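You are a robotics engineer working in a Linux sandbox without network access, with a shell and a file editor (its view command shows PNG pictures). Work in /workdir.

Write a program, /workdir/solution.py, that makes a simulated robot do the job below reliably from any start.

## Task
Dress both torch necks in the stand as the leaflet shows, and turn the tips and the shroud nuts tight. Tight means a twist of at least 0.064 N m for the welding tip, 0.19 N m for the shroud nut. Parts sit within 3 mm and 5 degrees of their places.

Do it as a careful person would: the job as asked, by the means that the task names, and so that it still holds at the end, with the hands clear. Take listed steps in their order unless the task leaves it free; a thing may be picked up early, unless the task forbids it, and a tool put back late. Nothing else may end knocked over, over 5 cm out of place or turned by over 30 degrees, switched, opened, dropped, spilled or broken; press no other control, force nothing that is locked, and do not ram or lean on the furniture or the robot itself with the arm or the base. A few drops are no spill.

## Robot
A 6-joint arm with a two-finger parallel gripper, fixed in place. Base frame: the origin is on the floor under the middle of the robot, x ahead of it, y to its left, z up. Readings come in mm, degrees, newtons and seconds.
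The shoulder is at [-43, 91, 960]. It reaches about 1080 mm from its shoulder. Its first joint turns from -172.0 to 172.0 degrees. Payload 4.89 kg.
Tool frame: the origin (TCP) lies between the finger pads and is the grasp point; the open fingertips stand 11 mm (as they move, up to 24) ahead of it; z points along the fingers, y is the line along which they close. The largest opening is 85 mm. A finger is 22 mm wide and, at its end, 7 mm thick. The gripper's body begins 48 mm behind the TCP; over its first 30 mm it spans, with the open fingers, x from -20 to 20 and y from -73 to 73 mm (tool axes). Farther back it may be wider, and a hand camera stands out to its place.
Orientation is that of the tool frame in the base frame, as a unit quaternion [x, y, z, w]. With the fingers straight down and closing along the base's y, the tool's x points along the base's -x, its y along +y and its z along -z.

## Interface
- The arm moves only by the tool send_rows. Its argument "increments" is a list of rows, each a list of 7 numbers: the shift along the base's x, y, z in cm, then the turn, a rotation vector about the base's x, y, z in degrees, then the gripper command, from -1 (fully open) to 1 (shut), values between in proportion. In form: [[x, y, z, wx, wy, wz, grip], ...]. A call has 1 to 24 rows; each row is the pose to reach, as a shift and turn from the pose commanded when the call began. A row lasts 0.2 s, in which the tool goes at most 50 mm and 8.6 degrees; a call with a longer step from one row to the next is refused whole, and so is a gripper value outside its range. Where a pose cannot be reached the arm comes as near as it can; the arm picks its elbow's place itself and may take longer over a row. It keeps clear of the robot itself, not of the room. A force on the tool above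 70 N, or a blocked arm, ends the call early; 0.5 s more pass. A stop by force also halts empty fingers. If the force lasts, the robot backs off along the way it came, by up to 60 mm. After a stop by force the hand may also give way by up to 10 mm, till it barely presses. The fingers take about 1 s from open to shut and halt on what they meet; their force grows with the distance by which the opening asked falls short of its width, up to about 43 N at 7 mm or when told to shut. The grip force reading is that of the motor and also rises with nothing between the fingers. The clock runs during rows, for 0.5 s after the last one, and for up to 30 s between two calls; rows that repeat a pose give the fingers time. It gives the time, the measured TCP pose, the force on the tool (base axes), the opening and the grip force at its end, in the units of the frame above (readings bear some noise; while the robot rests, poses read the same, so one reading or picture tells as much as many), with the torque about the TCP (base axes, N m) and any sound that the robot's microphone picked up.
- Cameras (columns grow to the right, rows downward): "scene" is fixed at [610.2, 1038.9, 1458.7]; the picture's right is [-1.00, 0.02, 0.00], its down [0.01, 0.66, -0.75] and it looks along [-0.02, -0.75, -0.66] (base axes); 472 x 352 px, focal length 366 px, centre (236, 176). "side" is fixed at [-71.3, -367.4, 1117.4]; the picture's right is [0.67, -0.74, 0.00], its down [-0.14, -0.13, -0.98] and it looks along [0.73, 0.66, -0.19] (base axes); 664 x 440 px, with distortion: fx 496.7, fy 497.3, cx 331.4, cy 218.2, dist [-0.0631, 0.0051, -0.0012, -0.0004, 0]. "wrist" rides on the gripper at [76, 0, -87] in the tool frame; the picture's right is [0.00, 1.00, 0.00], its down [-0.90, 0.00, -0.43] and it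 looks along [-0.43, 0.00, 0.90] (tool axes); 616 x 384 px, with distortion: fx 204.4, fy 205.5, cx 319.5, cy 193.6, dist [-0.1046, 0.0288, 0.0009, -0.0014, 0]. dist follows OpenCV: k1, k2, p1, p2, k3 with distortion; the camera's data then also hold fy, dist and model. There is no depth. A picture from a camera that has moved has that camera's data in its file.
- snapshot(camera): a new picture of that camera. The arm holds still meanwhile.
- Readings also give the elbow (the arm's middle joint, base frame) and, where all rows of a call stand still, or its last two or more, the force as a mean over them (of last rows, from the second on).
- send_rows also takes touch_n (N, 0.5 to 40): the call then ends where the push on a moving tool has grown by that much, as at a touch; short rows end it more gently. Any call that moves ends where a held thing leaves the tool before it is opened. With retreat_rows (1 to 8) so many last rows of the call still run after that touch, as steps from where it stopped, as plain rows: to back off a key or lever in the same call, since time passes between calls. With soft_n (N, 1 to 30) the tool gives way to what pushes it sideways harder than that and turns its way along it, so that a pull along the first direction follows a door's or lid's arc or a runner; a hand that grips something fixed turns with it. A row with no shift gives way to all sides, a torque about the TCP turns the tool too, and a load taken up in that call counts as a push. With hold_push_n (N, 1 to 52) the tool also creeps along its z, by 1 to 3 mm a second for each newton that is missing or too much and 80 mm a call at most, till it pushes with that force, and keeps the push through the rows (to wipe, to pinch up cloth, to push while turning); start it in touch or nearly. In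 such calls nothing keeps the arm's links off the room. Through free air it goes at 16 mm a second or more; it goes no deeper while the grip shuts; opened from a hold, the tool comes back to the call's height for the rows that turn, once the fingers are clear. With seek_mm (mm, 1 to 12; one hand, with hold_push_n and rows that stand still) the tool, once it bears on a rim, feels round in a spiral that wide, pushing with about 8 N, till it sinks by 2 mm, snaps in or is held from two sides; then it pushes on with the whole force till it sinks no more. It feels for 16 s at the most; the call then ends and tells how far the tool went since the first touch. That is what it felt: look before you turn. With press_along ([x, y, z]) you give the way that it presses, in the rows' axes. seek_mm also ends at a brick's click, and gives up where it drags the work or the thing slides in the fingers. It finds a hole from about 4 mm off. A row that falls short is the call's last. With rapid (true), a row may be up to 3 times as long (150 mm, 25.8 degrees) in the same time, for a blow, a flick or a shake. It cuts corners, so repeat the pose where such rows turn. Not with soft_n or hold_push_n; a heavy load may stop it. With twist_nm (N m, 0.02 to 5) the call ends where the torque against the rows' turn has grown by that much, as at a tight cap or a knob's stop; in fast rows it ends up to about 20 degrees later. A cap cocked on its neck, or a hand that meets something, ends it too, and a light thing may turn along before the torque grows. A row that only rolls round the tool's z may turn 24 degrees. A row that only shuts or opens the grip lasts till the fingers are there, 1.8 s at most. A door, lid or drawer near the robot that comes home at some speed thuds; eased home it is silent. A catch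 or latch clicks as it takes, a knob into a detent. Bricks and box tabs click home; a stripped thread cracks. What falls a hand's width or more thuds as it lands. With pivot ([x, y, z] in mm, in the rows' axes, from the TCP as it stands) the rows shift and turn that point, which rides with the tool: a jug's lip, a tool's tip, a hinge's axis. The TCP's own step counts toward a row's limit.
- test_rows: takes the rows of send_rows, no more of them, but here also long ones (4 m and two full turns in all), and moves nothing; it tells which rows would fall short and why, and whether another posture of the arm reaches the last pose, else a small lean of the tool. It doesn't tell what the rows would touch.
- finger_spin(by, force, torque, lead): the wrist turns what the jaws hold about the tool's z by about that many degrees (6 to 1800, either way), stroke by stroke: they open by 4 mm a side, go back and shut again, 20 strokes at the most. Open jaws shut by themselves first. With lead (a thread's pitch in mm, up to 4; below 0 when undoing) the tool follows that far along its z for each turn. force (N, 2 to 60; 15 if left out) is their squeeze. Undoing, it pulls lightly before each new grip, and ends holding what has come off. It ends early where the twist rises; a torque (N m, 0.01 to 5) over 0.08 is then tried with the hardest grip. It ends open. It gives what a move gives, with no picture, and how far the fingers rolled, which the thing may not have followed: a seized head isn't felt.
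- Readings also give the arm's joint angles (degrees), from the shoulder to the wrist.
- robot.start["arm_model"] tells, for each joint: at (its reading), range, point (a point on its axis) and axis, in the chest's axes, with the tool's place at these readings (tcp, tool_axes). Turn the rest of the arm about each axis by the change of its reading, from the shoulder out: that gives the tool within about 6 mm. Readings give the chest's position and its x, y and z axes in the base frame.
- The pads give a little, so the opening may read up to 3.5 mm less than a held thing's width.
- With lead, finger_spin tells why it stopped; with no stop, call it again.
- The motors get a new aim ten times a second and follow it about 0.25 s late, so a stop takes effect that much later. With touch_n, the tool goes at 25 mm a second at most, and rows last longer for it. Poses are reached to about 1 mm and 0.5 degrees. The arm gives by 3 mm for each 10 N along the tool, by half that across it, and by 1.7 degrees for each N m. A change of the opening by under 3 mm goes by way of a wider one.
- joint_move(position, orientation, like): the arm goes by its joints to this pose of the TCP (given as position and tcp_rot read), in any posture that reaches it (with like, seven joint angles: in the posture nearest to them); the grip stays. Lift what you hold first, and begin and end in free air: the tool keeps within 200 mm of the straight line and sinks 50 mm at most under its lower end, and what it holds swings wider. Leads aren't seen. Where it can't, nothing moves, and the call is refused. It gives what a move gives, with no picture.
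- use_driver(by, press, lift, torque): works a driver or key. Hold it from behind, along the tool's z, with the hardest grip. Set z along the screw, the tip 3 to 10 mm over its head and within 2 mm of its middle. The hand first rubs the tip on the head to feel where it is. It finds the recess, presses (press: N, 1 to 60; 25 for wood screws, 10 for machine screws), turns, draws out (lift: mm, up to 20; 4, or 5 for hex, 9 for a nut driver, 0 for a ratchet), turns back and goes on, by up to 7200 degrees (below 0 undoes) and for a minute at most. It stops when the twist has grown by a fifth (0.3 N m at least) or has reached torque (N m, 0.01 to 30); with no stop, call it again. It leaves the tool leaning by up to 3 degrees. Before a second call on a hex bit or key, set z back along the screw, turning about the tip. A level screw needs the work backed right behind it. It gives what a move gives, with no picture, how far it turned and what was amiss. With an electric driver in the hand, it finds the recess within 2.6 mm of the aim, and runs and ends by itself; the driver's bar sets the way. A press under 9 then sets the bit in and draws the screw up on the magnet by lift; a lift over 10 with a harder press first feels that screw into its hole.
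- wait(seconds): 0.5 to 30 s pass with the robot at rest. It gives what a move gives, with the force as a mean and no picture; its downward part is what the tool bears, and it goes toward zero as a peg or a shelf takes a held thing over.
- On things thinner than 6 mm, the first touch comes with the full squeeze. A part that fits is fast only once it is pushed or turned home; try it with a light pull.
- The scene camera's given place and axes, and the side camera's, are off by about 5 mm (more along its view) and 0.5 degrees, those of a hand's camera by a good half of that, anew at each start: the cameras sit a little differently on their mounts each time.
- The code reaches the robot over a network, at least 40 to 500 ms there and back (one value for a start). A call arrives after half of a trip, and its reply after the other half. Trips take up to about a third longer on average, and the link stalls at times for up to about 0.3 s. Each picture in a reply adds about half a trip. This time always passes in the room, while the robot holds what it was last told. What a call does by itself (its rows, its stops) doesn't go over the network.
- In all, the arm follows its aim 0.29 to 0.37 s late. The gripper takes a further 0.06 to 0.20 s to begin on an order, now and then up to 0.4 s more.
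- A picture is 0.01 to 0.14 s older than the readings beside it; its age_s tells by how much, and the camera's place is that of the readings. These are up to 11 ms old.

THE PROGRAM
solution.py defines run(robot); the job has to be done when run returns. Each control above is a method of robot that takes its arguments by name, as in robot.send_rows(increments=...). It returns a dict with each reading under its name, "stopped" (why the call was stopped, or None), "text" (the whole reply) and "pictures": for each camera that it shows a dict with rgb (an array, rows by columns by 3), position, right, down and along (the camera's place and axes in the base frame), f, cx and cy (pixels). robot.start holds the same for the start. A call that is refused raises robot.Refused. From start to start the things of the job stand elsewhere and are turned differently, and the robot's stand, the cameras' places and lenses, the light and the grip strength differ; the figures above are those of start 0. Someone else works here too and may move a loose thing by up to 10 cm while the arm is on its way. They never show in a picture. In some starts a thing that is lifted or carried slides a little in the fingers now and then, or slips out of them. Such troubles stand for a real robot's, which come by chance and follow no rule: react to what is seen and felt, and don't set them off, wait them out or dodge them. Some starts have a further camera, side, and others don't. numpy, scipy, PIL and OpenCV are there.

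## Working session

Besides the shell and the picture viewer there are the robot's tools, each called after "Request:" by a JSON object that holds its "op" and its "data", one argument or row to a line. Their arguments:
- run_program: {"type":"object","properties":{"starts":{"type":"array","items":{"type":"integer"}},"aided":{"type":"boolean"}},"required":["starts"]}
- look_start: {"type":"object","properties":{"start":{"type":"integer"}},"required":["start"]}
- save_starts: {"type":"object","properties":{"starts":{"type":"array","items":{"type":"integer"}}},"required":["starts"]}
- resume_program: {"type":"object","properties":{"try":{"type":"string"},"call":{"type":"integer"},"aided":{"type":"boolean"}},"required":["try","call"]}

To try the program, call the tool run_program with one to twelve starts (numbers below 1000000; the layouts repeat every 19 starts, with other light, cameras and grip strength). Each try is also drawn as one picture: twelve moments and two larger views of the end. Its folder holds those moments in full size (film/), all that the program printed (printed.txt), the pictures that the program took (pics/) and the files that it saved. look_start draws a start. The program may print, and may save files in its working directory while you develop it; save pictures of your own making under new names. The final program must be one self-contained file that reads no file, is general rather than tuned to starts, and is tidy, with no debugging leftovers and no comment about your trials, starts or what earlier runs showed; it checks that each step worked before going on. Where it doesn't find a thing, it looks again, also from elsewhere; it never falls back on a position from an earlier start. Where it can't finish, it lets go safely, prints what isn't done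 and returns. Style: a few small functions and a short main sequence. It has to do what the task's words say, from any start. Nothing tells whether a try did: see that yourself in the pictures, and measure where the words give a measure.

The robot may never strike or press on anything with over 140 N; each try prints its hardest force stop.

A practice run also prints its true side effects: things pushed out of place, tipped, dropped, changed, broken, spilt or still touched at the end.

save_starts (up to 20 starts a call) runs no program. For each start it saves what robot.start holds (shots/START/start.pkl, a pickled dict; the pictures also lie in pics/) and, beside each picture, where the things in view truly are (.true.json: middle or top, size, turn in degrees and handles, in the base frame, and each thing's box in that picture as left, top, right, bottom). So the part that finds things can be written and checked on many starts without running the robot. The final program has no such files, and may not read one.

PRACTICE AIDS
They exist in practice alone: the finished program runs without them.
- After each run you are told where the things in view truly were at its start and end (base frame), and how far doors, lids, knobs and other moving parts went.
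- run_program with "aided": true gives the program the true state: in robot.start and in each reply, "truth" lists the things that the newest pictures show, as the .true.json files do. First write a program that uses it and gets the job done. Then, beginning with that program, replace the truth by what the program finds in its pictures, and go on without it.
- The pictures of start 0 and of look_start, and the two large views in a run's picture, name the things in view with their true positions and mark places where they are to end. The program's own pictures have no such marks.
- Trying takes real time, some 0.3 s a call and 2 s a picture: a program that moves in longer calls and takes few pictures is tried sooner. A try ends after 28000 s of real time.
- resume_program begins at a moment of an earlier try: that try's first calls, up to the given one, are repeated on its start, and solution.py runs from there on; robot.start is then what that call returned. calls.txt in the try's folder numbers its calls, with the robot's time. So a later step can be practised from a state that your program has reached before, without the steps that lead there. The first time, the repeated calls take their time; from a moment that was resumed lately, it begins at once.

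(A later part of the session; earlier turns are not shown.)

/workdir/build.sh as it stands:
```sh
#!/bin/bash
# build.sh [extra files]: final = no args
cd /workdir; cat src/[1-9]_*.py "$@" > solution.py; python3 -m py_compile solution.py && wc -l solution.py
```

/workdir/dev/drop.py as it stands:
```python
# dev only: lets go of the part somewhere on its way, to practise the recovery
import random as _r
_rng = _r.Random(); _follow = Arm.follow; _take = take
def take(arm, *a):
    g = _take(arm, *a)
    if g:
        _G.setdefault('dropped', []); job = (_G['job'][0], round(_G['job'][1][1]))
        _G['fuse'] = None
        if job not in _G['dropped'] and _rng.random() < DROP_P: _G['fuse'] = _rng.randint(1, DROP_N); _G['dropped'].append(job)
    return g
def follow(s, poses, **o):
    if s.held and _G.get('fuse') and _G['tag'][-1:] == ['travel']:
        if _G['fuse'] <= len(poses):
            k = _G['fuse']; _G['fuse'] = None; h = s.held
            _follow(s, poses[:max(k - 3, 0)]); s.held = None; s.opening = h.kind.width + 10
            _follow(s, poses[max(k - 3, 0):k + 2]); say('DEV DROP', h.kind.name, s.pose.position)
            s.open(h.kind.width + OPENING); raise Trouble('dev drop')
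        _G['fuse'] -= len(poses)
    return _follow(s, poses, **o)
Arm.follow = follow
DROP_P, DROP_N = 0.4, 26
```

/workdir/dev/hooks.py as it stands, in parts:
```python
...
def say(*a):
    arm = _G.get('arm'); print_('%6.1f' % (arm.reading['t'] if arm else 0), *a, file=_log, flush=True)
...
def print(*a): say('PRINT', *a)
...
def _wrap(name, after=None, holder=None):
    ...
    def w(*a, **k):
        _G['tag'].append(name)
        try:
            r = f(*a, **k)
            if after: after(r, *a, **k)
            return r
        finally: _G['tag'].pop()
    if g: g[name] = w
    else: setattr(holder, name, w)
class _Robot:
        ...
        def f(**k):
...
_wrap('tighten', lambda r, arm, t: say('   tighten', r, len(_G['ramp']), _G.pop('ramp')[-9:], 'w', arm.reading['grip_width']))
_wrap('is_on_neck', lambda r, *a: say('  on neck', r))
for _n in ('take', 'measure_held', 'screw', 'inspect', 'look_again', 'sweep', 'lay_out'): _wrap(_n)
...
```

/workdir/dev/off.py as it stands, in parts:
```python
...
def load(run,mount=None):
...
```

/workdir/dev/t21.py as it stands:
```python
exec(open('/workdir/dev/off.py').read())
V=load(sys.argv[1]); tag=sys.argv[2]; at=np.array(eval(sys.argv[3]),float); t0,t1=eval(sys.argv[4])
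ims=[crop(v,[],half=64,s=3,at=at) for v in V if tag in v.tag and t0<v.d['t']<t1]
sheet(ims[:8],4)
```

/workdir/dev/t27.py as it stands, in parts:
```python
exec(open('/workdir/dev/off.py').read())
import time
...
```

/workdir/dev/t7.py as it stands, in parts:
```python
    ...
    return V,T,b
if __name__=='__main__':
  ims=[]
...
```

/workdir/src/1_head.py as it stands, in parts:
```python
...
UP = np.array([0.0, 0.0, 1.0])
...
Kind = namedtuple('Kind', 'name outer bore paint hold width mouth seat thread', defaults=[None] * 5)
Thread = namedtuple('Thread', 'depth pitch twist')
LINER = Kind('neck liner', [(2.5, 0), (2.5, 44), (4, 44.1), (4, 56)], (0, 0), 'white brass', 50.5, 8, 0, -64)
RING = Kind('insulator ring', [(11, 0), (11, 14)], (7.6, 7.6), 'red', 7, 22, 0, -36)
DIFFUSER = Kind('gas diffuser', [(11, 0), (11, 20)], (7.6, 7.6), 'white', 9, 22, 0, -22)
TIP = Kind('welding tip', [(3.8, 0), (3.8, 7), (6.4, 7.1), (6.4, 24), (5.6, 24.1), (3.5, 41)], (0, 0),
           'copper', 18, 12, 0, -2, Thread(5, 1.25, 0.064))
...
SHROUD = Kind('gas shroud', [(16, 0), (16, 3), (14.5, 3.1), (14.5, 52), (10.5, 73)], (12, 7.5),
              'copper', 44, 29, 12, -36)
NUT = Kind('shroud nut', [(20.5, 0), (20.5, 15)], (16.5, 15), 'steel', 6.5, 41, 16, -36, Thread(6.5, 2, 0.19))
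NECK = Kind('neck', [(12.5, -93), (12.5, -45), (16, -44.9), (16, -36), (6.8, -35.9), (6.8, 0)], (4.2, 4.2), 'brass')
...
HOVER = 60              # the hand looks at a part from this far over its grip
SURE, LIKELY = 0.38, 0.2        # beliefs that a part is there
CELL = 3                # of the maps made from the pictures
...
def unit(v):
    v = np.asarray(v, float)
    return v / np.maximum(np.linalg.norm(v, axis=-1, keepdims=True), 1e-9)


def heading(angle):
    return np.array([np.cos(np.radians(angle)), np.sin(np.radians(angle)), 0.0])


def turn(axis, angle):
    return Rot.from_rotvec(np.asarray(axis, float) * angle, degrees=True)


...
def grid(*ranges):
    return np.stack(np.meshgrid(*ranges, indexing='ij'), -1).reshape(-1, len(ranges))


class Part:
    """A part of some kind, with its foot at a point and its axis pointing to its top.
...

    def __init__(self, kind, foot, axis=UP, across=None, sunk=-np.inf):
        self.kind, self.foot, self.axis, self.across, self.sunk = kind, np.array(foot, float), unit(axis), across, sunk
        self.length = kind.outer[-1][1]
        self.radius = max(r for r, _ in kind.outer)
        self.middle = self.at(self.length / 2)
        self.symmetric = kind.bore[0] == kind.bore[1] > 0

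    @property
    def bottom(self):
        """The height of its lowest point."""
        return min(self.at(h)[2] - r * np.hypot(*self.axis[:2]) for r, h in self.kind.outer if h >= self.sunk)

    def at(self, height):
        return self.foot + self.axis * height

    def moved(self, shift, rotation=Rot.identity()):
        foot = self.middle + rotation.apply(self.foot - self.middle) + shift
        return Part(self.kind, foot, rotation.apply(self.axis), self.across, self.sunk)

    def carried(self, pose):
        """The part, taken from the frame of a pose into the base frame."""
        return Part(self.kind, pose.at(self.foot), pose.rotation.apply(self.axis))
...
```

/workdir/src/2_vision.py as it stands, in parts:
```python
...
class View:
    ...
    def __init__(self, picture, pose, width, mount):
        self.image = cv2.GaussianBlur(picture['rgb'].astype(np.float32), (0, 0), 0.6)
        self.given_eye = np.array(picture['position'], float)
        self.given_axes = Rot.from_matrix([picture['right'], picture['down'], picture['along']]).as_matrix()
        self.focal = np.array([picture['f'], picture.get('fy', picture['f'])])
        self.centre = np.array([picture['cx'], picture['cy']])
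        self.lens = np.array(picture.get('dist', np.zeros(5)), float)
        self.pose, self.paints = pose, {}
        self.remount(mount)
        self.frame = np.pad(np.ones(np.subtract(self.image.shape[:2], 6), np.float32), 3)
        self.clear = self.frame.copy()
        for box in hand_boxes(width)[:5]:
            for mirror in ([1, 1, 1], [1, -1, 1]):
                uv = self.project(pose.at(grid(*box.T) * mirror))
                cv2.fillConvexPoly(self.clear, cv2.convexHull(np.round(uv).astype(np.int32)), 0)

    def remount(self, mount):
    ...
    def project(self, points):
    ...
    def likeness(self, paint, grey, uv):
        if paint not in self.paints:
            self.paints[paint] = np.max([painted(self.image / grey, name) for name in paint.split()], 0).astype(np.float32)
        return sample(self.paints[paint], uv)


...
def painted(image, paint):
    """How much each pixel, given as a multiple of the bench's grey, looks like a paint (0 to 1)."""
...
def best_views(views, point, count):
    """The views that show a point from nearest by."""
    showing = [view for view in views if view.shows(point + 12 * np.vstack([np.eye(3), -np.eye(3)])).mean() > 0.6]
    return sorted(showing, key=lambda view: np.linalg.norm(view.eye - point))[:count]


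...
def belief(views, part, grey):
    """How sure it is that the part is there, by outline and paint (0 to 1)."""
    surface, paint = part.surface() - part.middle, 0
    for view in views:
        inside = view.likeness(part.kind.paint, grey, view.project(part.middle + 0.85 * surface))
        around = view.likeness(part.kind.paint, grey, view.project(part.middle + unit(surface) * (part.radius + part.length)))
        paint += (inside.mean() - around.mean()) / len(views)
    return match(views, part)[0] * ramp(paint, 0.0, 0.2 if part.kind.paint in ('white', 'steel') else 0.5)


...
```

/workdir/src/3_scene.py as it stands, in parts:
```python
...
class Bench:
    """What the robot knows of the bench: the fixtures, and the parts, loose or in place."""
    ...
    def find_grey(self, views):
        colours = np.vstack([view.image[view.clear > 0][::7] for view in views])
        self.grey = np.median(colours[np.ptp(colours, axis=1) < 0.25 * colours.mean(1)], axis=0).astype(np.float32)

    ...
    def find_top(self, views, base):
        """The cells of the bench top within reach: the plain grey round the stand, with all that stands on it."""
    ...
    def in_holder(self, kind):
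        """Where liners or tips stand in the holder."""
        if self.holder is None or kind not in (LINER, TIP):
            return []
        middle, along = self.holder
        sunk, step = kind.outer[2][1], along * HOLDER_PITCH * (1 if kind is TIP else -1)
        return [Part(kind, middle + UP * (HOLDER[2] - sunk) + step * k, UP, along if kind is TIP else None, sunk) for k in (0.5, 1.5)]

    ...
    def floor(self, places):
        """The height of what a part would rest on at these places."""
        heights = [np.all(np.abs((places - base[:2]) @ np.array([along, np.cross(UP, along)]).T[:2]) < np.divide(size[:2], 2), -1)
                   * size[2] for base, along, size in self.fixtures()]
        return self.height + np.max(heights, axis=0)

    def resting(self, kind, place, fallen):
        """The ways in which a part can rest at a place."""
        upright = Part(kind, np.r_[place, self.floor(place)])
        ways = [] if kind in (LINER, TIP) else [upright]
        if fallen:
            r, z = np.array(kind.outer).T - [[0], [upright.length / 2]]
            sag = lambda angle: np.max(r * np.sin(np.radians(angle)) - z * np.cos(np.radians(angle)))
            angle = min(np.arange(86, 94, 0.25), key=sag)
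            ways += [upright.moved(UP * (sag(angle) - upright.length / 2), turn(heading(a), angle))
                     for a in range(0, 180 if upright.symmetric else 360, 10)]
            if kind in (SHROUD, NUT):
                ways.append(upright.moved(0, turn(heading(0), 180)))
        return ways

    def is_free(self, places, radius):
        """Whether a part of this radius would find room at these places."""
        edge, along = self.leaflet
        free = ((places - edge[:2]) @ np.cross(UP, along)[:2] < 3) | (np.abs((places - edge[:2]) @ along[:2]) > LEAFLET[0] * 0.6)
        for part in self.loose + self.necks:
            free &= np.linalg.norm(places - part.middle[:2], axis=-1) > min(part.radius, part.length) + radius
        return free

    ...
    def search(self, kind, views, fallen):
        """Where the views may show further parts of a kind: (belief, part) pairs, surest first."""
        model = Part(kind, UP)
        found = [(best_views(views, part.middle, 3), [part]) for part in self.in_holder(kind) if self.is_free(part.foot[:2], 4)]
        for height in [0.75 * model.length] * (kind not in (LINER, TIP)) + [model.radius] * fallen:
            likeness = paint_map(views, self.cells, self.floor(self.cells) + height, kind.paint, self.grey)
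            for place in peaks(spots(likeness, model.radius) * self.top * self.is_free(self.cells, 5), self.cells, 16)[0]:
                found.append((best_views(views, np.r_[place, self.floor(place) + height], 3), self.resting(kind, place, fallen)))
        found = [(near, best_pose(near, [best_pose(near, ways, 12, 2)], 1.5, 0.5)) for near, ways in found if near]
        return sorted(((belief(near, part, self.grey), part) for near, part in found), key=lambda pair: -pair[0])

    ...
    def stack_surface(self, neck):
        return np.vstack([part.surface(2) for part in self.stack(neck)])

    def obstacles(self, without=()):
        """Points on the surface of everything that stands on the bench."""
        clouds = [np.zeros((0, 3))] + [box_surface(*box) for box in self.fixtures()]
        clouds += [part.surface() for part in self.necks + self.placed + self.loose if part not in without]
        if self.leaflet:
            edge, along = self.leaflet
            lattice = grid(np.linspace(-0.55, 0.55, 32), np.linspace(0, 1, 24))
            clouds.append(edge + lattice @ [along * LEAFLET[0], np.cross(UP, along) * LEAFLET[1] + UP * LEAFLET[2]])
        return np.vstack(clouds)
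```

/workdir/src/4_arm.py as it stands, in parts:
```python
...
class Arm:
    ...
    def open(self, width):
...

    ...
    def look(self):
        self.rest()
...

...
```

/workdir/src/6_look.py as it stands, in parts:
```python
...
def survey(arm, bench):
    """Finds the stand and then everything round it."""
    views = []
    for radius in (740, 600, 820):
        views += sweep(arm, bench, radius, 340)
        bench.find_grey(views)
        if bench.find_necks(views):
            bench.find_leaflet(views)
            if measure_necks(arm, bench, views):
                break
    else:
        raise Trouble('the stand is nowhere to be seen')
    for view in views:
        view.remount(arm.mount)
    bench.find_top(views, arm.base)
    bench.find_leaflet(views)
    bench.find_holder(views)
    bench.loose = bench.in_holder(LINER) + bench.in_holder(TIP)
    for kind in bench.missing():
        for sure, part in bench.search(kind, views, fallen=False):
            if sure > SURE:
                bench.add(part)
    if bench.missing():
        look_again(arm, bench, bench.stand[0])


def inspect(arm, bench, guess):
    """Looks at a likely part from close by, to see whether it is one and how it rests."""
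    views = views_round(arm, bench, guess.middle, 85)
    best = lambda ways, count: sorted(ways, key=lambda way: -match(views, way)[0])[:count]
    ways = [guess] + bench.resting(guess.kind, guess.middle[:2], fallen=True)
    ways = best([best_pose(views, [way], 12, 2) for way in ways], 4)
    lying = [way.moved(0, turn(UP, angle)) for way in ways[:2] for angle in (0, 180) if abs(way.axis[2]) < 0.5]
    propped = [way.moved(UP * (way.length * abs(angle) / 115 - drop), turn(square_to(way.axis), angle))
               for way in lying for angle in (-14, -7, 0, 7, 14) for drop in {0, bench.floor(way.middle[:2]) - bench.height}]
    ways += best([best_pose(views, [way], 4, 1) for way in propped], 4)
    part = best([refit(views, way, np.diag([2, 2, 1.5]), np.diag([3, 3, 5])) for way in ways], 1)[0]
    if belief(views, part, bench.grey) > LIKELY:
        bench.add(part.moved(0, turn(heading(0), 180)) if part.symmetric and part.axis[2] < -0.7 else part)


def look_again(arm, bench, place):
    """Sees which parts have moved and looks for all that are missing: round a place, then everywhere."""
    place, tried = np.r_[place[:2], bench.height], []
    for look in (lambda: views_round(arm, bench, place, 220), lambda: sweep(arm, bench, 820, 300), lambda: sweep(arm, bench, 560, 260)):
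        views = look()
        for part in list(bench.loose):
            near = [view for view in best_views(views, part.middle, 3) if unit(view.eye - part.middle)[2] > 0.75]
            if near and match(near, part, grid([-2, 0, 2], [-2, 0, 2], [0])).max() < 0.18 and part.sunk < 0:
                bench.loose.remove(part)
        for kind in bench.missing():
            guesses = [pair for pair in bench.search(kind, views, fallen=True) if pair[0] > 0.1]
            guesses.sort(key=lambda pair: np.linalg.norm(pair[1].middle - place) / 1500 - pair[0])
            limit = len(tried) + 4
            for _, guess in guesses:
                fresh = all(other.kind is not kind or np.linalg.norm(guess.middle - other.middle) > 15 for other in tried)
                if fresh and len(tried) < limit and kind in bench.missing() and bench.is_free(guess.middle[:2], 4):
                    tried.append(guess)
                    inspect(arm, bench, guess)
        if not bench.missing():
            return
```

```bash
cd /workdir; python3 - <<'E'
def sub(p,*pairs):
    s=open(p).read()
    for a,b in pairs:
        assert a in s,(p,a); s=s.replace(a,b)
    open(p,'w').write(s)
sub('dev/hooks.py',("_wrap('is_on_neck', lambda r, *a: say","_wrap('is_on_neck', lambda r, *a, **k: say"))
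sub('src/1_head.py',("(0, 0), 'white brass', 50.5, 8, 0, -64)\n","(0, 0), 'brass', 50.5, 8, 0, -64)\nLINER_HEAD = Kind('liner head', [(4, 0), (4, 12)], (0, 0), 'brass')\n"),
 ("SURE, LIKELY = 0.38, 0.2        #","SURE, LIKELY = 0.38, 0.28       #"),
 ('''    def at(self, height):
        return self.foot''','''    @property
    def coloured(self):
        """The piece of it that bears its paint."""
        return Part(LINER_HEAD, self.at(self.length - 12), self.axis) if self.kind is LINER else self

    def at(self, height):
        return self.foot'''))
sub('src/2_vision.py',("np.max([painted(self.image / grey, name) for name in paint.split()], 0).astype(np.float32)","painted(self.image / grey, paint).astype(np.float32)"),
 ('''    surface, paint = part.surface() - part.middle, 0
    for view in views:
        inside = view.likeness(part.kind.paint, grey, view.project(part.middle + 0.85 * surface))
        around = view.likeness(part.kind.paint, grey, view.project(part.middle + unit(surface) * (part.radius + part.length)))
''','''    piece, paint = part.coloured, 0
    surface = piece.surface() - piece.middle
    for view in views:
        inside = view.likeness(part.kind.paint, grey, view.project(piece.middle + 0.85 * surface))
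        around = view.likeness(part.kind.paint, grey, view.project(piece.middle + unit(surface) * (piece.radius + piece.length)))
'''))
sub('src/3_scene.py',('''        """The ways in which a part can rest at a place."""
        upright = Part(kind, np.r_[place, self.floor(place)])
        ways = [] if kind in (LINER, TIP) else [upright]
''','''        """The ways in which a part can rest with its paint at a place."""
        upright = Part(kind, np.r_[place, self.floor(place)])
        ways = [upright]
'''),('''            if kind in (SHROUD, NUT):
                ways.append(upright.moved(0, turn(heading(0), 180)))
        return ways
''','''            if not upright.symmetric:
                ways.append(upright.moved(0, turn(heading(0), 180)))
        return [way.moved(np.r_[place - way.coloured.middle[:2], 0]) for way in ways]
'''),("for height in [0.75 * model.length] * (kind not in (LINER, TIP)) + [model.radius] * fallen:","for height in [0.75 * model.length] + [model.radius] * fallen:"))
sub('src/6_look.py',("bench.resting(guess.kind, guess.middle[:2], fallen=True)","bench.resting(guess.kind, guess.coloured.middle[:2], fallen=True)"))
E
cat > dev/t28.py <<'E'
"offline look_again: t28.py RUN t0 kind"
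exec(open('/workdir/dev/off.py').read())
import re,time
def bench_of(run,V):
    L=open(f'/workdir/runs/{run}/log.txt').read(); b=Bench(); b.find_grey(V[:7]); f=lambda s:np.array(s.replace(',',' ').split(),float)
    m=re.search(r'necks True \[(.*?)\] \[(.*?)\]',L); b.necks=[Part(NECK,f(m[1])),Part(NECK,f(m[2]))]; b.height=b.necks[0].foot[2]-136
    a=[f(x) for x in re.findall(r'array\(\[(.*?)\]\)',re.search('survey.*',L)[0])]; b.holder=(a[0],unit(a[1])); b.leaflet=(a[2],unit(a[3]))
    b.find_top(V[:7],np.array([60,0,960.])); return b
if __name__=='__main__':
  for spec in sys.argv[1:]:
    run,t0,kind=spec.split(','); t0=float(t0); kind=eval(kind); V=None; V=load(run); b=bench_of(run,V)
    vs=[v for v in V if v.d['t']>t0 and v.d['tag']==['look_again','look']][:3]
    T=[(t['centre'],t['tilt']) for v in vs[:1] for t in v.d['truth'] if t['name']==kind.name]
    t=time.time(); r=b.search(kind,vs,True); print(run,T,'%.0fs'%(time.time()-t),[(round(float(s),2),p.middle.round().tolist(),round(float(p.axis[2]),1)) for s,p in r[:5]])
    iv=[v for v in V if v.d['t']>t0 and 'inspect' in v.d['tag']][:3]
    g=[p for s,p in r if s>0.1 and np.linalg.norm((p.middle-iv[0].pose.position)[:2])<40] if iv else []
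    if g:
        views_round=lambda *a:iv; b.add=lambda p:print('   inspect',p.middle.round(1),p.axis.round(2),belief(iv,p,b.grey)); LIKELY=-1; inspect(None,b,g[0])
E
OMP_NUM_THREADS=1 python3 -u dev/t28.py 020_start40,162,LINER 020_start63,233,LINER 023_start42,169,LINER 023_start58,182,LINER 023_start46,100,LINER 023_start57,100,LINER 023_start53,100,LINER
```

```text
020_start40 [([703.0, 294.0, 755.0], 88), ([714.0, 139.0, 772.0], 0)] 20s [(0.33, [703.0, 294.0, 756.0], 0.0), (0.32, [703.0, 293.0, 756.0], 0.0), (0.2, [682.0, 411.0, 811.0], 1.0), (0.2, [707.0, 502.0, 744.0], 0.0), (0.2, [684.0, 507.0, 744.0], 0.0)]
   inspect [702.6 294.6 754.8] [-0.09  0.99  0.1 ] 0.27333084153103787
020_start63 [([810.0, 201.0, 743.0], 88)] 23s [(0.4, [808.0, 202.0, 744.0], 0.0), (0.39, [808.0, 202.0, 744.0], 0.0), (0.34, [809.0, 200.0, 744.0], 0.0), (0.31, [807.0, 204.0, 744.0], 0.0), (0.22, [709.0, 305.0, 811.0], 1.0)]
   inspect [808.6 201.5 743.8] [-0.48  0.87  0.06] 0.5423066436764611
023_start42 [([790.0, 345.0, 768.0], 0), ([826.0, 192.0, 772.0], 0)] 21s [(0.24, [790.0, 344.0, 768.0], 1.0), (0.17, [711.0, 329.0, 811.0], -1.0), (0.17, [729.0, 333.0, 811.0], 1.0), (0.16, [708.0, 455.0, 811.0], 1.0), (0.16, [710.0, 329.0, 811.0], -1.0)]
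023_start58 [([799.0, 46.0, 772.0], 0), ([811.0, 2.0, 772.0], 0)] 19s [(0.39, [732.0, 450.0, 744.0], 0.0), (0.35, [733.0, 357.0, 780.0], 1.0), (0.3, [708.0, 403.0, 768.0], -1.0), (0.3, [731.0, 320.0, 811.0], 1.0), (0.3, [710.0, 308.0, 811.0], 1.0)]
   inspect [799.1  45.6 773.3] [-0.03 -0.01  1.  ] 0.30385520366704194
023_start46 [([829.0, 66.0, 743.0], 88), ([825.0, -35.0, 772.0], 0)] 25s [(0.41, [829.0, 67.0, 744.0], 0.0), (0.41, [829.0, 67.0, 744.0], 0.0), (0.41, [829.0, 67.0, 744.0], 0.0), (0.41, [829.0, 67.0, 744.0], 0.0), (0.25, [760.0, 255.0, 811.0], 1.0)]
   inspect [829.1  66.1 744.3] [0.01 1.   0.03] 0.5203371691957551
023_start57 [([719.0, 289.0, 743.0], 88), ([776.0, 89.0, 772.0], 0)] 19s [(0.4, [718.0, 288.0, 744.0], 0.0), (0.38, [718.0, 288.0, 744.0], 0.0), (0.31, [717.0, 289.0, 744.0], 0.0), (0.21, [808.0, 357.0, 811.0], 1.0), (0.21, [807.0, 361.0, 811.0], 1.0)]
   inspect [718.5 288.3 743. ] [ 0.26 -0.96  0.06] 0.5610761742942689
023_start53 [([760.0, 59.0, 772.0], 0), ([772.0, 15.0, 772.0], 0)] 14s [(0.35, [715.0, 412.0, 780.0], 1.0), (0.34, [711.0, 371.0, 811.0], 1.0), (0.33, [740.0, 406.0, 780.0], 1.0), (0.33, [715.0, 413.0, 780.0], 1.0), (0.33, [740.0, 411.0, 780.0], 1.0)]
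   inspect [761.1  58.5 772.8] [-0.03 -0.01  1.  ] 0.27292633604640043
```

```bash
cd /workdir; cat > dev/sub.py <<'E'
def sub(p,*pairs):
    s=open(p).read()
    for a,b in pairs:
        assert a in s,(p,a); s=s.replace(a,b)
    open(p,'w').write(s)
E
python3 - <<'E'
exec(open('dev/sub.py').read())
sub('src/2_vision.py',('''                uv = self.project(pose.at(grid(*box.T) * mirror))
                cv2.fillConvexPoly(self.clear, cv2.convexHull(np.round(uv).astype(np.int32)), 0)
''','''                self.cover(pose.at(grid(*box.T) * mirror))

    def cover(self, points):
        """Leaves out of account what a thing with these points hides."""
        cv2.fillConvexPoly(self.clear, cv2.convexHull(np.round(self.project(points)).astype(np.int32)), 0)
'''))
sub('src/3_scene.py',('''    def obstacles(self, without=()):''','''    def past_necks(self, views):
        """The views, with the necks and all that is on them left out."""
        for view in views:
            for neck in self.necks:
                surface = self.stack_surface(neck)
                if (surface - view.eye).dot(view.axes[2]).min() > 10:
                    view.cover(surface)
        return views

    def obstacles(self, without=()):'''))
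sub('src/6_look.py',("    views = views_round(arm, bench, guess.middle, 85)\n","    views = bench.past_necks(views_round(arm, bench, guess.middle, 85))\n"),("        views = look()\n","        views = bench.past_necks(look())\n"))
E
sed -i "s/r=b.search(kind,vs,True)/r=b.search(kind,b.past_necks(vs),True)/; s/belief(iv,p,b.grey)); LIKELY/belief(iv,p,b.grey),match(iv,p)); LIKELY/" dev/t28.py
OMP_NUM_THREADS=1 python3 -u dev/t28.py 020_start40,162,LINER  023_start42,169,LINER 023_start58,182,LINER 023_start53,100,LINER;  OMP_NUM_THREADS=1 python3 dev/t21.py 023_start53 inspect 760,59,794 100,260
```

```text
020_start40 [([703.0, 294.0, 755.0], 88), ([714.0, 139.0, 772.0], 0)] 13s [(0.43, [699.0, 295.0, 756.0], 0.0), (0.4, [703.0, 294.0, 756.0], 0.0), (0.4, [703.0, 294.0, 756.0], 0.0), (0.15, [713.0, 138.0, 772.0], 1.0), (0.12, [685.0, 446.0, 756.0], 0.0)]
   inspect [702.8 294.6 755.7] [-0.11  0.99  0.04] 0.37340699182191445 [0.56]
023_start42 [([790.0, 345.0, 768.0], 0), ([826.0, 192.0, 772.0], 0)] 12s [(0.24, [790.0, 344.0, 768.0], 1.0), (0.05, [727.0, 314.0, 786.0], 0.0), (0.05, [826.0, 191.0, 772.0], 1.0), (0.05, [810.0, 24.0, 743.0], 0.0), (0.04, [809.0, 26.0, 743.0], 0.0)]
023_start58 [([799.0, 46.0, 772.0], 0), ([811.0, 2.0, 772.0], 0)] 15s [(0.15, [798.0, 46.0, 772.0], 1.0), (0.13, [810.0, 2.0, 772.0], 1.0), (0.08, [798.0, 46.0, 816.0], -1.0), (0.08, [798.0, 46.0, 816.0], -1.0), (0.08, [798.0, 46.0, 816.0], -1.0)]
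   inspect [799.1  45.6 773.3] [-0.03 -0.01  1.  ] 0.30385520366704194 [0.64]
023_start53 [([760.0, 59.0, 772.0], 0), ([772.0, 15.0, 772.0], 0)] 15s [(0.11, [760.0, 58.0, 772.0], 1.0), (0.1, [772.0, 15.0, 772.0], 1.0), (0.1, [749.0, 338.0, 756.0], 0.0), (0.07, [759.0, 58.0, 816.0], -1.0), (0.07, [759.0, 58.0, 816.0], -1.0)]
   inspect [761.1  58.5 772.8] [-0.03 -0.01  1.  ] 0.27292633604640043 [0.62]
```

View /tmp/a.png

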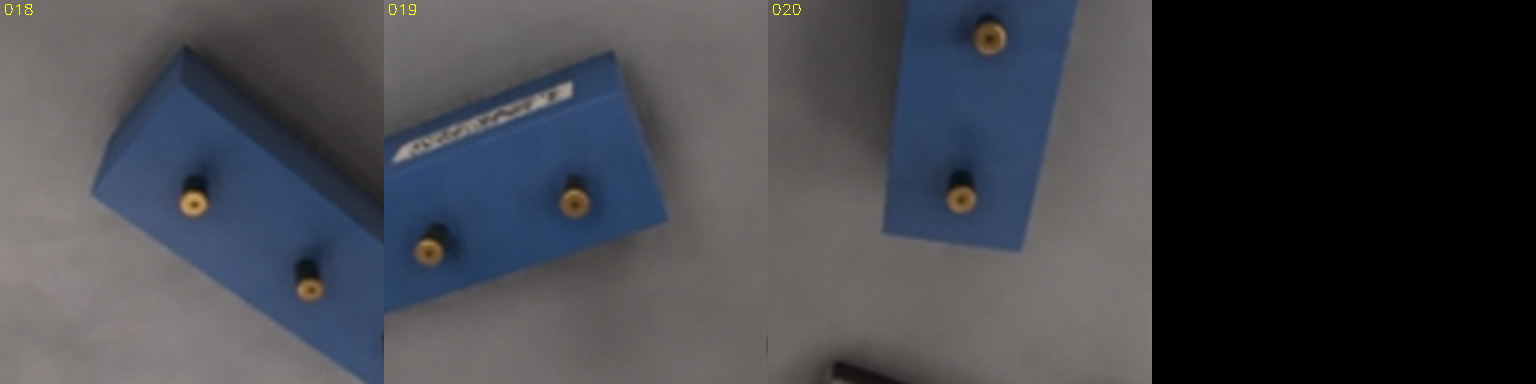

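```bash
cd /workdir; python3 - <<'E'
exec(open('dev/sub.py').read())
sub('src/2_vision.py',("0.2 if part.kind.paint in ('white', 'steel') else 0.5)","0.2 if part.kind.paint in ('white', 'steel', 'brass') else 0.5)"))
sub('src/3_scene.py',('''        upright = Part(kind, np.r_[place, self.floor(place)])
        ways = [upright]
''','''        for part in self.in_holder(kind):
            if np.linalg.norm(part.foot[:2] - place) < 10:
                return [part]
        upright = Part(kind, np.r_[place, self.floor(place)])
        ways = [upright]
'''),('''        model = Part(kind, UP)
        found = [(best_views(views, part.middle, 3), [part]) for part in self.in_holder(kind) if self.is_free(part.foot[:2], 4)]
''','''        model, found = Part(kind, UP), []
'''))
E
OMP_NUM_THREADS=1 python3 -u dev/t28.py 020_start40,162,LINER  023_start42,169,LINER 023_start58,182,LINER 023_start53,100,LINER 020_start44,824,SHROUD 020_start55,366,DIFFUSER
python3 - <<'E'
import re
p='/workdir/dev/hooks.py'; s=open(p).read()
s=s.replace("            if after: after(r, *a, **k)\n","            if after:\n                try: after(r, *a, **k)\n                except Exception as e: say('hook failed', name, e)\n")
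open(p,'w').write(s)
E
./build.sh dev/hooks.py dev/drop.py
```

```text
020_start40 [([703.0, 294.0, 755.0], 88), ([714.0, 139.0, 772.0], 0)] 12s [(0.5, [703.0, 294.0, 756.0], 0.0), (0.5, [703.0, 294.0, 756.0], 0.0), (0.49, [699.0, 295.0, 756.0], 0.0), (0.38, [713.0, 138.0, 772.0], 1.0), (0.25, [685.0, 446.0, 756.0], 0.0)]
   inspect [702.8 294.7 755.7] [-0.11  0.99  0.03] 0.565216382868474 [0.57]
023_start42 [([790.0, 345.0, 768.0], 0), ([826.0, 192.0, 772.0], 0)] 11s [(0.42, [790.0, 344.0, 768.0], 1.0), (0.12, [727.0, 314.0, 786.0], 0.0), (0.12, [826.0, 191.0, 772.0], 1.0), (0.12, [810.0, 24.0, 743.0], 0.0), (0.11, [809.0, 26.0, 743.0], 0.0)]
023_start58 [([799.0, 46.0, 772.0], 0), ([811.0, 2.0, 772.0], 0)] 13s [(0.37, [798.0, 46.0, 772.0], 1.0), (0.37, [798.0, 46.0, 772.0], 1.0), (0.37, [798.0, 46.0, 772.0], 1.0), (0.31, [810.0, 2.0, 772.0], 1.0), (0.31, [810.0, 2.0, 772.0], 1.0)]
   inspect [799.1  45.6 773.3] [-0.02 -0.01  1.  ] 0.6413151629071334 [0.64]
023_start53 [([760.0, 59.0, 772.0], 0), ([772.0, 15.0, 772.0], 0)] 12s [(0.28, [760.0, 58.0, 772.0], 1.0), (0.28, [760.0, 58.0, 772.0], 1.0), (0.28, [760.0, 58.0, 772.0], 1.0), (0.26, [772.0, 15.0, 772.0], 1.0), (0.26, [772.0, 15.0, 772.0], 1.0)]
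   inspect [761.1  58.5 772.8] [-0.03 -0.01  1.  ] 0.6223383588468056 [0.62]
020_start44 [([610.0, -153.0, 776.0], 0), ([624.0, -1.0, 776.0], 0)] 13s [(0.61, [611.0, -153.0, 777.0], 1.0), (0.61, [611.0, -153.0, 777.0], 1.0), (0.58, [625.0, -2.0, 777.0], 1.0), (0.58, [625.0, -2.0, 777.0], 1.0), (0.26, [871.0, 337.0, 755.0], -0.0)]
   inspect [624.8  -1.8 777.6] [-0.  0.  1.] 0.5871966334059602 [0.59]
020_start55 [([834.0, -325.0, 864.0], 0), ([928.0, -375.0, 751.0], 90)] 9s [(0.65, [282.0, -251.0, 751.0], 0.0), (0.64, [282.0, -251.0, 751.0], 0.0), (0.54, [928.0, -375.0, 751.0], -0.0), (0.54, [928.0, -375.0, 751.0], -0.0), (0.49, [365.0, -166.0, 751.0], 0.0)]
   inspect [ 928.4 -375.   752. ] [0.94 0.35 0.06] 0.5475182359528749 [0.55]
1283 solution.py
```

Request:
{"op": "run_program", "data": {
  "starts": [41,42,46,47,53,56,57,58],
  "aided": true
}}

```text
start 41: the program ran to its end; ended at 1526 s after 542 calls; force stops 0; side effects: none; picture: runs/024_start41/film.png
truly, at the start (base frame, mm): neck liner middle [941.0, 36.0, 772.0], turned -94.0 degrees; insulator ring middle [761.0, 346.0, 747.0], turned -62.0 degrees; gas diffuser middle [634.0, 481.0, 750.0], turned 159.0 degrees; spatter guard middle [678.0, 297.0, 747.0], turned -119.0 degrees; gas shroud middle [720.0, -4.0, 776.0], turned 5.0 degrees; neck liner middle [938.0, -9.0, 772.0], turned -94.0 degrees; insulator ring middle [958.0, 488.0, 747.0], turned 99.0 degrees; gas diffuser middle [688.0, 193.0, 750.0], turned -48.0 degrees; spatter guard middle [904.0, 282.0, 747.0], turned 45.0 degrees; gas shroud middle [569.0, 2.0, 776.0], turned 8.0 degrees; welding tip middle [935.0, -54.0, 802.0], turned -4.0 degrees; shroud nut middle [814.0, -184.0, 748.0], turned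 -178.0 degrees; welding tip middle [932.0, -99.0, 802.0], turned -4.0 degrees; shroud nut middle [887.0, -255.0, 748.0], turned -17.0 degrees
truly, at the end (base frame, mm): neck liner middle [820.0, 260.0, 840.0], turned -59.0 degrees; insulator ring middle [821.0, 260.0, 847.0], turned -62.0 degrees; gas diffuser middle [820.0, 140.0, 864.0], turned 128.0 degrees; spatter guard middle [678.0, 297.0, 747.0], turned -119.0 degrees; gas shroud middle [720.0, -4.0, 776.0], turned 5.0 degrees; neck liner middle [820.0, 140.0, 840.0], turned -59.0 degrees; insulator ring middle [820.0, 140.0, 847.0], turned 82.0 degrees; gas diffuser middle [820.0, 259.0, 864.0], turned 122.0 degrees; spatter guard middle [904.0, 282.0, 747.0], turned 45.0 degrees; gas shroud middle [569.0, 2.0, 776.0], turned 8.0 degrees; welding tip middle [820.0, 260.0, 890.0], turned 15.0 degrees; shroud nut middle [814.0, -184.0, 748.0], turned -178.0 degrees; welding tip middle [907.0, -22.0, 760.0], turned 2.0 degrees; shroud nut middle [887.0, -255.0, 748.0], turned -17.0 degrees; tip holder middle [937.0, -32.0, 764.0], turned -94.0 degrees; leaflet middle [1079.0, 201.0, 873.0], turned -91.0 degrees

start 42: the program ran to its end; ended at 2178 s after 841 calls; force stops 0; side effects: none; picture: runs/024_start42/film.png
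truly, at the start (base frame, mm): neck liner middle [839.0, 235.0, 772.0], turned -107.0 degrees; insulator ring middle [623.0, 449.0, 747.0], turned -6.0 degrees; gas diffuser middle [762.0, 702.0, 750.0], turned -89.0 degrees; spatter guard middle [760.0, 623.0, 747.0], turned 5.0 degrees; gas shroud middle [531.0, 76.0, 776.0], turned -42.0 degrees; neck liner middle [826.0, 192.0, 772.0], turned -107.0 degrees; insulator ring middle [525.0, 532.0, 747.0], turned 108.0 degrees; gas diffuser middle [751.0, 552.0, 750.0], turned -110.0 degrees; spatter guard middle [564.0, 604.0, 747.0], turned -112.0 degrees; gas shroud middle [638.0, -4.0, 776.0], turned 81.0 degrees; welding tip middle [813.0, 149.0, 802.0], turned -17.0 degrees; shroud nut middle [660.0, 248.0, 748.0], turned -114.0 degrees; welding tip middle [800.0, 106.0, 802.0], turned -17.0 degrees; shroud nut middle [807.0, 18.0, 748.0], turned 131.0 degrees
truly, at the end (base frame, mm): neck liner middle [720.0, 460.0, 840.0], turned -62.0 degrees; insulator ring middle [720.0, 460.0, 847.0], turned -41.0 degrees; gas diffuser middle [720.0, 340.0, 864.0], turned -104.0 degrees; spatter guard middle [720.0, 340.0, 881.0], turned -47.0 degrees; gas shroud middle [720.0, 460.0, 876.0], turned -85.0 degrees; neck liner middle [720.0, 340.0, 840.0], turned -93.0 degrees; insulator ring middle [720.0, 340.0, 847.0], turned 97.0 degrees; gas diffuser middle [720.0, 460.0, 864.0], turned -112.0 degrees; spatter guard middle [720.0, 460.0, 881.0], turned -130.0 degrees; gas shroud middle [720.0, 340.0, 876.0], turned 82.0 degrees; welding tip middle [720.0, 340.0, 890.0], turned 129.0 degrees; shroud nut middle [720.0, 460.0, 841.0], turned 97.0 degrees; welding tip middle [720.0, 460.0, 890.0], turned 16.0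 degrees; shroud nut middle [720.0, 340.0, 841.0], turned 47.0 degrees; tip holder middle [820.0, 170.0, 764.0], turned -107.0 degrees; leaflet middle [997.0, 382.0, 873.0], turned -90.0 degrees

start 46: the program ran to its end; ended at 2296 s after 822 calls; force stops 0; side effects: none; picture: runs/024_start46/film.png
truly, at the start (base frame, mm): neck liner middle [835.0, 9.0, 772.0], turned -104.0 degrees; insulator ring middle [875.0, 115.0, 747.0], turned -107.0 degrees; gas diffuser middle [902.0, 213.0, 750.0], turned 118.0 degrees; spatter guard middle [678.0, 298.0, 747.0], turned 84.0 degrees; gas shroud middle [956.0, -190.0, 776.0], turned 103.0 degrees; neck liner middle [825.0, -35.0, 772.0], turned -104.0 degrees; insulator ring middle [850.0, 268.0, 747.0], turned 10.0 degrees; gas diffuser middle [799.0, 379.0, 750.0], turned 19.0 degrees; spatter guard middle [724.0, 409.0, 747.0], turned 122.0 degrees; gas shroud middle [699.0, -119.0, 776.0], turned 77.0 degrees; welding tip middle [814.0, -78.0, 802.0], turned -14.0 degrees; shroud nut middle [685.0, 42.0, 748.0], turned -148.0 degrees; welding tip middle [804.0, -122.0, 802.0], turned -14.0 degrees; shroud nut middle [651.0, -58.0, 748.0], turned 161.0 degrees
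truly, at the end (base frame, mm): neck liner middle [770.0, 260.0, 840.0], turned -105.0 degrees; insulator ring middle [770.0, 140.0, 847.0], turned -108.0 degrees; gas diffuser middle [769.0, 140.0, 864.0], turned 120.0 degrees; spatter guard middle [770.0, 260.0, 881.0], turned 13.0 degrees; gas shroud middle [770.0, 140.0, 876.0], turned 124.0 degrees; neck liner middle [770.0, 140.0, 840.0], turned -96.0 degrees; insulator ring middle [770.0, 260.0, 847.0], turned -150.0 degrees; gas diffuser middle [770.0, 260.0, 864.0], turned 3.0 degrees; spatter guard middle [770.0, 140.0, 881.0], turned 107.0 degrees; gas shroud middle [770.0, 260.0, 876.0], turned 68.0 degrees; welding tip middle [770.0, 260.0, 890.0], turned 15.0 degrees; shroud nut middle [770.0, 260.0, 841.0], turned 4.0 degrees; welding tip middle [770.0, 140.0, 890.0], turned 0.0 degrees; shroud nut middle [770.0, 140.0, 841.0], turned 27.0 degrees; tip holder middle [819.0, -57.0, 764.0], turned -104.0 degrees; leaflet middle [1052.0, 262.0, 873.0], turned -86.0 degrees

start 47: the program ran to its end; ended at 2746 s after 1037 calls; force stops 0; side effects: none; picture: runs/024_start47/film.png
truly, at the start (base frame, mm): neck liner middle [881.0, 44.0, 772.0], turned -103.0 degrees; insulator ring middle [904.0, 344.0, 747.0], turned -2.0 degrees; gas diffuser middle [894.0, 254.0, 750.0], turned 52.0 degrees; spatter guard middle [586.0, 279.0, 747.0], turned -35.0 degrees; gas shroud middle [683.0, -55.0, 776.0], turned 165.0 degrees; neck liner middle [872.0, 0.0, 772.0], turned -103.0 degrees; insulator ring middle [686.0, 330.0, 747.0], turned 172.0 degrees; gas diffuser middle [830.0, 459.0, 750.0], turned 159.0 degrees; spatter guard middle [664.0, 191.0, 747.0], turned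 37.0 degrees; gas shroud middle [695.0, 38.0, 776.0], turned 27.0 degrees; welding tip middle [862.0, -44.0, 802.0], turned -13.0 degrees; shroud nut middle [672.0, 123.0, 748.0], turned -49.0 degrees; welding tip middle [852.0, -88.0, 802.0], turned -13.0 degrees; shroud nut middle [659.0, 265.0, 748.0], turned 143.0 degrees
truly, at the end (base frame, mm): neck liner middle [770.0, 310.0, 840.0], turned -91.0 degrees; insulator ring middle [770.0, 190.0, 847.0], turned -36.0 degrees; gas diffuser middle [770.0, 310.0, 864.0], turned 53.0 degrees; spatter guard middle [770.0, 190.0, 881.0], turned -50.0 degrees; gas shroud middle [770.0, 190.0, 876.0], turned -35.0 degrees; neck liner middle [770.0, 190.0, 840.0], turned -91.0 degrees; insulator ring middle [770.0, 310.0, 847.0], turned 173.0 degrees; gas diffuser middle [770.0, 190.0, 864.0], turned 145.0 degrees; spatter guard middle [770.0, 310.0, 881.0], turned 53.0 degrees; gas shroud middle [770.0, 310.0, 876.0], turned -37.0 degrees; welding tip middle [770.0, 190.0, 890.0], turned -15.0 degrees; shroud nut middle [770.0, 190.0, 841.0], turned 162.0 degrees; welding tip middle [770.0, 310.0, 890.0], turned 15.0 degrees; shroud nut middle [770.0, 310.0, 841.0], turned -50.0 degrees; tip holder middle [866.0, -23.0, 764.0], turned -103.0 degrees; leaflet middle [1053.0, 288.0, 873.0], turned -92.0 degrees

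start 53: the program ran to its end; ended at 4724 s after 1601 calls; force stops 1, the hardest at 70 N; side effects: none; picture: runs/024_start53/film.png
truly, at the start (base frame, mm): neck liner middle [759.0, 58.0, 772.0], turned -74.0 degrees; insulator ring middle [803.0, 419.0, 747.0], turned 28.0 degrees; gas diffuser middle [674.0, 460.0, 750.0], turned 165.0 degrees; spatter guard middle [804.0, 629.0, 747.0], turned 141.0 degrees; gas shroud middle [576.0, 265.0, 776.0], turned -15.0 degrees; insulator ring middle [624.0, 482.0, 747.0], turned 139.0 degrees; gas diffuser middle [576.0, 363.0, 750.0], turned 2.0 degrees; spatter guard middle [831.0, 271.0, 747.0], turned 130.0 degrees; gas shroud middle [862.0, -115.0, 776.0], turned -105.0 degrees; welding tip middle [784.0, -28.0, 802.0], turned 16.0 degrees; shroud nut middle [634.0, 182.0, 748.0], turned 37.0 degrees; welding tip middle [797.0, -71.0, 802.0], turned 16.0 degrees; shroud nut middle [831.0, 332.0, 748.0], turned -176.0 degrees
truly, at the end (base frame, mm): neck liner middle [720.0, 360.0, 840.0], turned -65.0 degrees; insulator ring middle [720.0, 359.0, 847.0], turned 28.0 degrees; gas diffuser middle [720.0, 360.0, 864.0], turned 150.0 degrees; spatter guard middle [721.0, 360.0, 881.0], turned 121.0 degrees; gas shroud middle [576.0, 265.0, 776.0], turned -15.0 degrees; insulator ring middle [720.0, 240.0, 847.0], turned 123.0 degrees; gas diffuser middle [720.0, 240.0, 864.0], turned -16.0 degrees; spatter guard middle [818.0, 348.0, 762.0], turned -20.0 degrees; gas shroud middle [862.0, -115.0, 776.0], turned -105.0 degrees; welding tip middle [720.0, 360.0, 890.0], turned -28.0 degrees; shroud nut middle [634.0, 182.0, 748.0], turned 37.0 degrees; welding tip middle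 [720.0, 240.0, 890.0], turned 45.0 degrees; shroud nut middle [807.0, 340.0, 748.0], turned -157.0 degrees; tip holder middle [778.0, -7.0, 764.0], turned -74.0 degrees

start 56: the program ran to its end; ended at 722 s after 203 calls; force stops 0; side effects: none; picture: runs/024_start56/film.png
truly, at the start (base frame, mm): insulator ring middle [608.0, 295.0, 747.0], turned 53.0 degrees; gas diffuser middle [704.0, 485.0, 750.0], turned -103.0 degrees; spatter guard middle [618.0, 458.0, 747.0], turned 31.0 degrees; gas shroud middle [662.0, 83.0, 776.0], turned -93.0 degrees; insulator ring middle [552.0, 407.0, 747.0], turned 166.0 degrees; gas diffuser middle [748.0, 462.0, 750.0], turned -165.0 degrees; spatter guard middle [810.0, 87.0, 747.0], turned -52.0 degrees; gas shroud middle [695.0, -57.0, 776.0], turned 52.0 degrees; welding tip middle [778.0, -58.0, 802.0], turned 7.0 degrees; shroud nut middle [603.0, -100.0, 748.0], turned -173.0 degrees; welding tip middle [784.0, -103.0, 802.0], turned 7.0 degrees; shroud nut middle [553.0, -19.0, 748.0], turned 16.0 degrees; tip holder middle [775.0, -36.0, 764.0], turned -83.0 degrees
truly, at the end (base frame, mm): insulator ring middle [608.0, 295.0, 747.0], turned 53.0 degrees; gas diffuser middle [704.0, 485.0, 750.0], turned -103.0 degrees; spatter guard middle [618.0, 458.0, 747.0], turned 31.0 degrees; gas shroud middle [662.0, 83.0, 776.0], turned -93.0 degrees; neck liner middle [743.0, 102.0, 743.0], turned -154.0 degrees; insulator ring middle [552.0, 407.0, 747.0], turned 166.0 degrees; gas diffuser middle [748.0, 462.0, 750.0], turned -165.0 degrees; spatter guard middle [810.0, 87.0, 747.0], turned -52.0 degrees; gas shroud middle [695.0, -57.0, 776.0], turned 52.0 degrees;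 welding tip middle [778.0, -58.0, 802.0], turned 7.0 degrees; shroud nut middle [603.0, -100.0, 748.0], turned -173.0 degrees; welding tip middle [784.0, -103.0, 802.0], turned 7.0 degrees; shroud nut middle [553.0, -19.0, 748.0], turned 16.0 degrees; tip holder middle [775.0, -36.0, 764.0], turned -82.0 degrees; leaflet middle [974.0, 294.0, 873.0], turned -89.0 degrees

start 57: the program ran to its end; ended at 1290 s after 440 calls; force stops 0; side effects: none; picture: runs/024_start57/film.png
truly, at the start (base frame, mm): neck liner middle [783.0, 133.0, 772.0], turned -100.0 degrees; insulator ring middle [703.0, 456.0, 747.0], turned -88.0 degrees; gas diffuser middle [823.0, 457.0, 750.0], turned 125.0 degrees; spatter guard middle [623.0, 614.0, 747.0], turned 158.0 degrees; gas shroud middle [658.0, 51.0, 776.0], turned 113.0 degrees; neck liner middle [776.0, 89.0, 772.0], turned -100.0 degrees; insulator ring middle [579.0, 495.0, 747.0], turned -117.0 degrees; gas diffuser middle [909.0, 380.0, 750.0], turned -148.0 degrees; spatter guard middle [854.0, 538.0, 747.0], turned -115.0 degrees; gas shroud middle [637.0, 158.0, 776.0], turned 102.0 degrees; welding tip middle [768.0, 44.0, 802.0], turned -10.0 degrees; shroud nut middle [710.0, 238.0, 748.0], turned -173.0 degrees; welding tip middle [760.0, 0.0, 802.0], turned -10.0 degrees; shroud nut middle [867.0, -111.0, 748.0], turned -176.0 degrees
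truly, at the end (base frame, mm): neck liner middle [820.0, 360.0, 840.0], turned -94.0 degrees; insulator ring middle [820.0, 360.0, 847.0], turned -104.0 degrees; gas diffuser middle [820.0, 360.0, 864.0], turned 124.0 degrees; spatter guard middle [623.0, 614.0, 747.0], turned 158.0 degrees; gas shroud middle [658.0, 51.0, 776.0], turned 113.0 degrees; neck liner middle [820.0, 240.0, 840.0], turned -85.0 degrees; insulator ring middle [820.0, 240.0, 847.0], turned -147.0 degrees; gas diffuser middle [861.0, 368.0, 762.0], turned -139.0 degrees; spatter guard middle [854.0, 538.0, 747.0], turned -115.0 degrees; gas shroud middle [637.0, 158.0, 776.0], turned 102.0 degrees; welding tip middle [768.0, 44.0, 802.0], turned -10.0 degrees; shroud nut middle [710.0, 238.0, 748.0], turned -173.0 degrees; welding tip middle [760.0, 0.0, 802.0], turned -10.0 degrees; shroud nut middle [867.0, -111.0, 748.0], turned -176.0 degrees; leaflet middle [1088.0, 273.0, 873.0], turned -95.0 degrees; tip holder middle [772.0, 66.0, 764.0], turned -100.0 degrees

start 58: the program ran to its end; ended at 1161 s after 328 calls; force stops 0; side effects: none; picture: runs/024_start58/film.png
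truly, at the start (base frame, mm): insulator ring middle [628.0, 290.0, 747.0], turned 137.0 degrees; gas diffuser middle [833.0, 330.0, 750.0], turned -179.0 degrees; spatter guard middle [544.0, 357.0, 747.0], turned -47.0 degrees; gas shroud middle [781.0, 280.0, 776.0], turned 46.0 degrees; insulator ring middle [634.0, 376.0, 747.0], turned -80.0 degrees; gas diffuser middle [818.0, 383.0, 750.0], turned -59.0 degrees; spatter guard middle [475.0, 436.0, 747.0], turned -62.0 degrees; gas shroud middle [804.0, 148.0, 776.0], turned 66.0 degrees; welding tip middle [823.0, -41.0, 802.0], turned 16.0 degrees; shroud nut middle [629.0, -112.0, 748.0], turned -56.0 degrees; welding tip middle [836.0, -84.0, 802.0], turned 16.0 degrees; shroud nut middle [780.0, -168.0, 748.0], turned -51.0 degrees; tip holder middle [817.0, -19.0, 764.0], turned -74.0 degrees
truly, at the end (base frame, mm): insulator ring middle [720.0, 310.0, 847.0], turned 137.0 degrees; gas diffuser middle [777.0, 321.0, 750.0], turned -178.0 degrees; spatter guard middle [544.0, 357.0, 747.0], turned -47.0 degrees; gas shroud middle [781.0, 280.0, 776.0], turned 46.0 degrees; insulator ring middle [720.0, 190.0, 847.0], turned -109.0 degrees; gas diffuser middle [720.0, 309.0, 864.0], turned -59.0 degrees; spatter guard middle [475.0, 436.0, 747.0], turned -62.0 degrees; gas shroud middle [804.0, 148.0, 776.0], turned 66.0 degrees; welding tip middle [823.0, -41.0, 802.0], turned 16.0 degrees; shroud nut middle [629.0, -112.0, 748.0], turned -56.0 degrees; welding tip middle [836.0, -84.0, 802.0], turned 16.0 degrees; shroud nut middle [780.0, -168.0, 748.0], turned -51.0 degrees; leaflet middle [996.0, 223.0, 873.0], turned -95.0 degrees; tip holder middle [817.0, -19.0, 764.0], turned -74.0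 degrees
```

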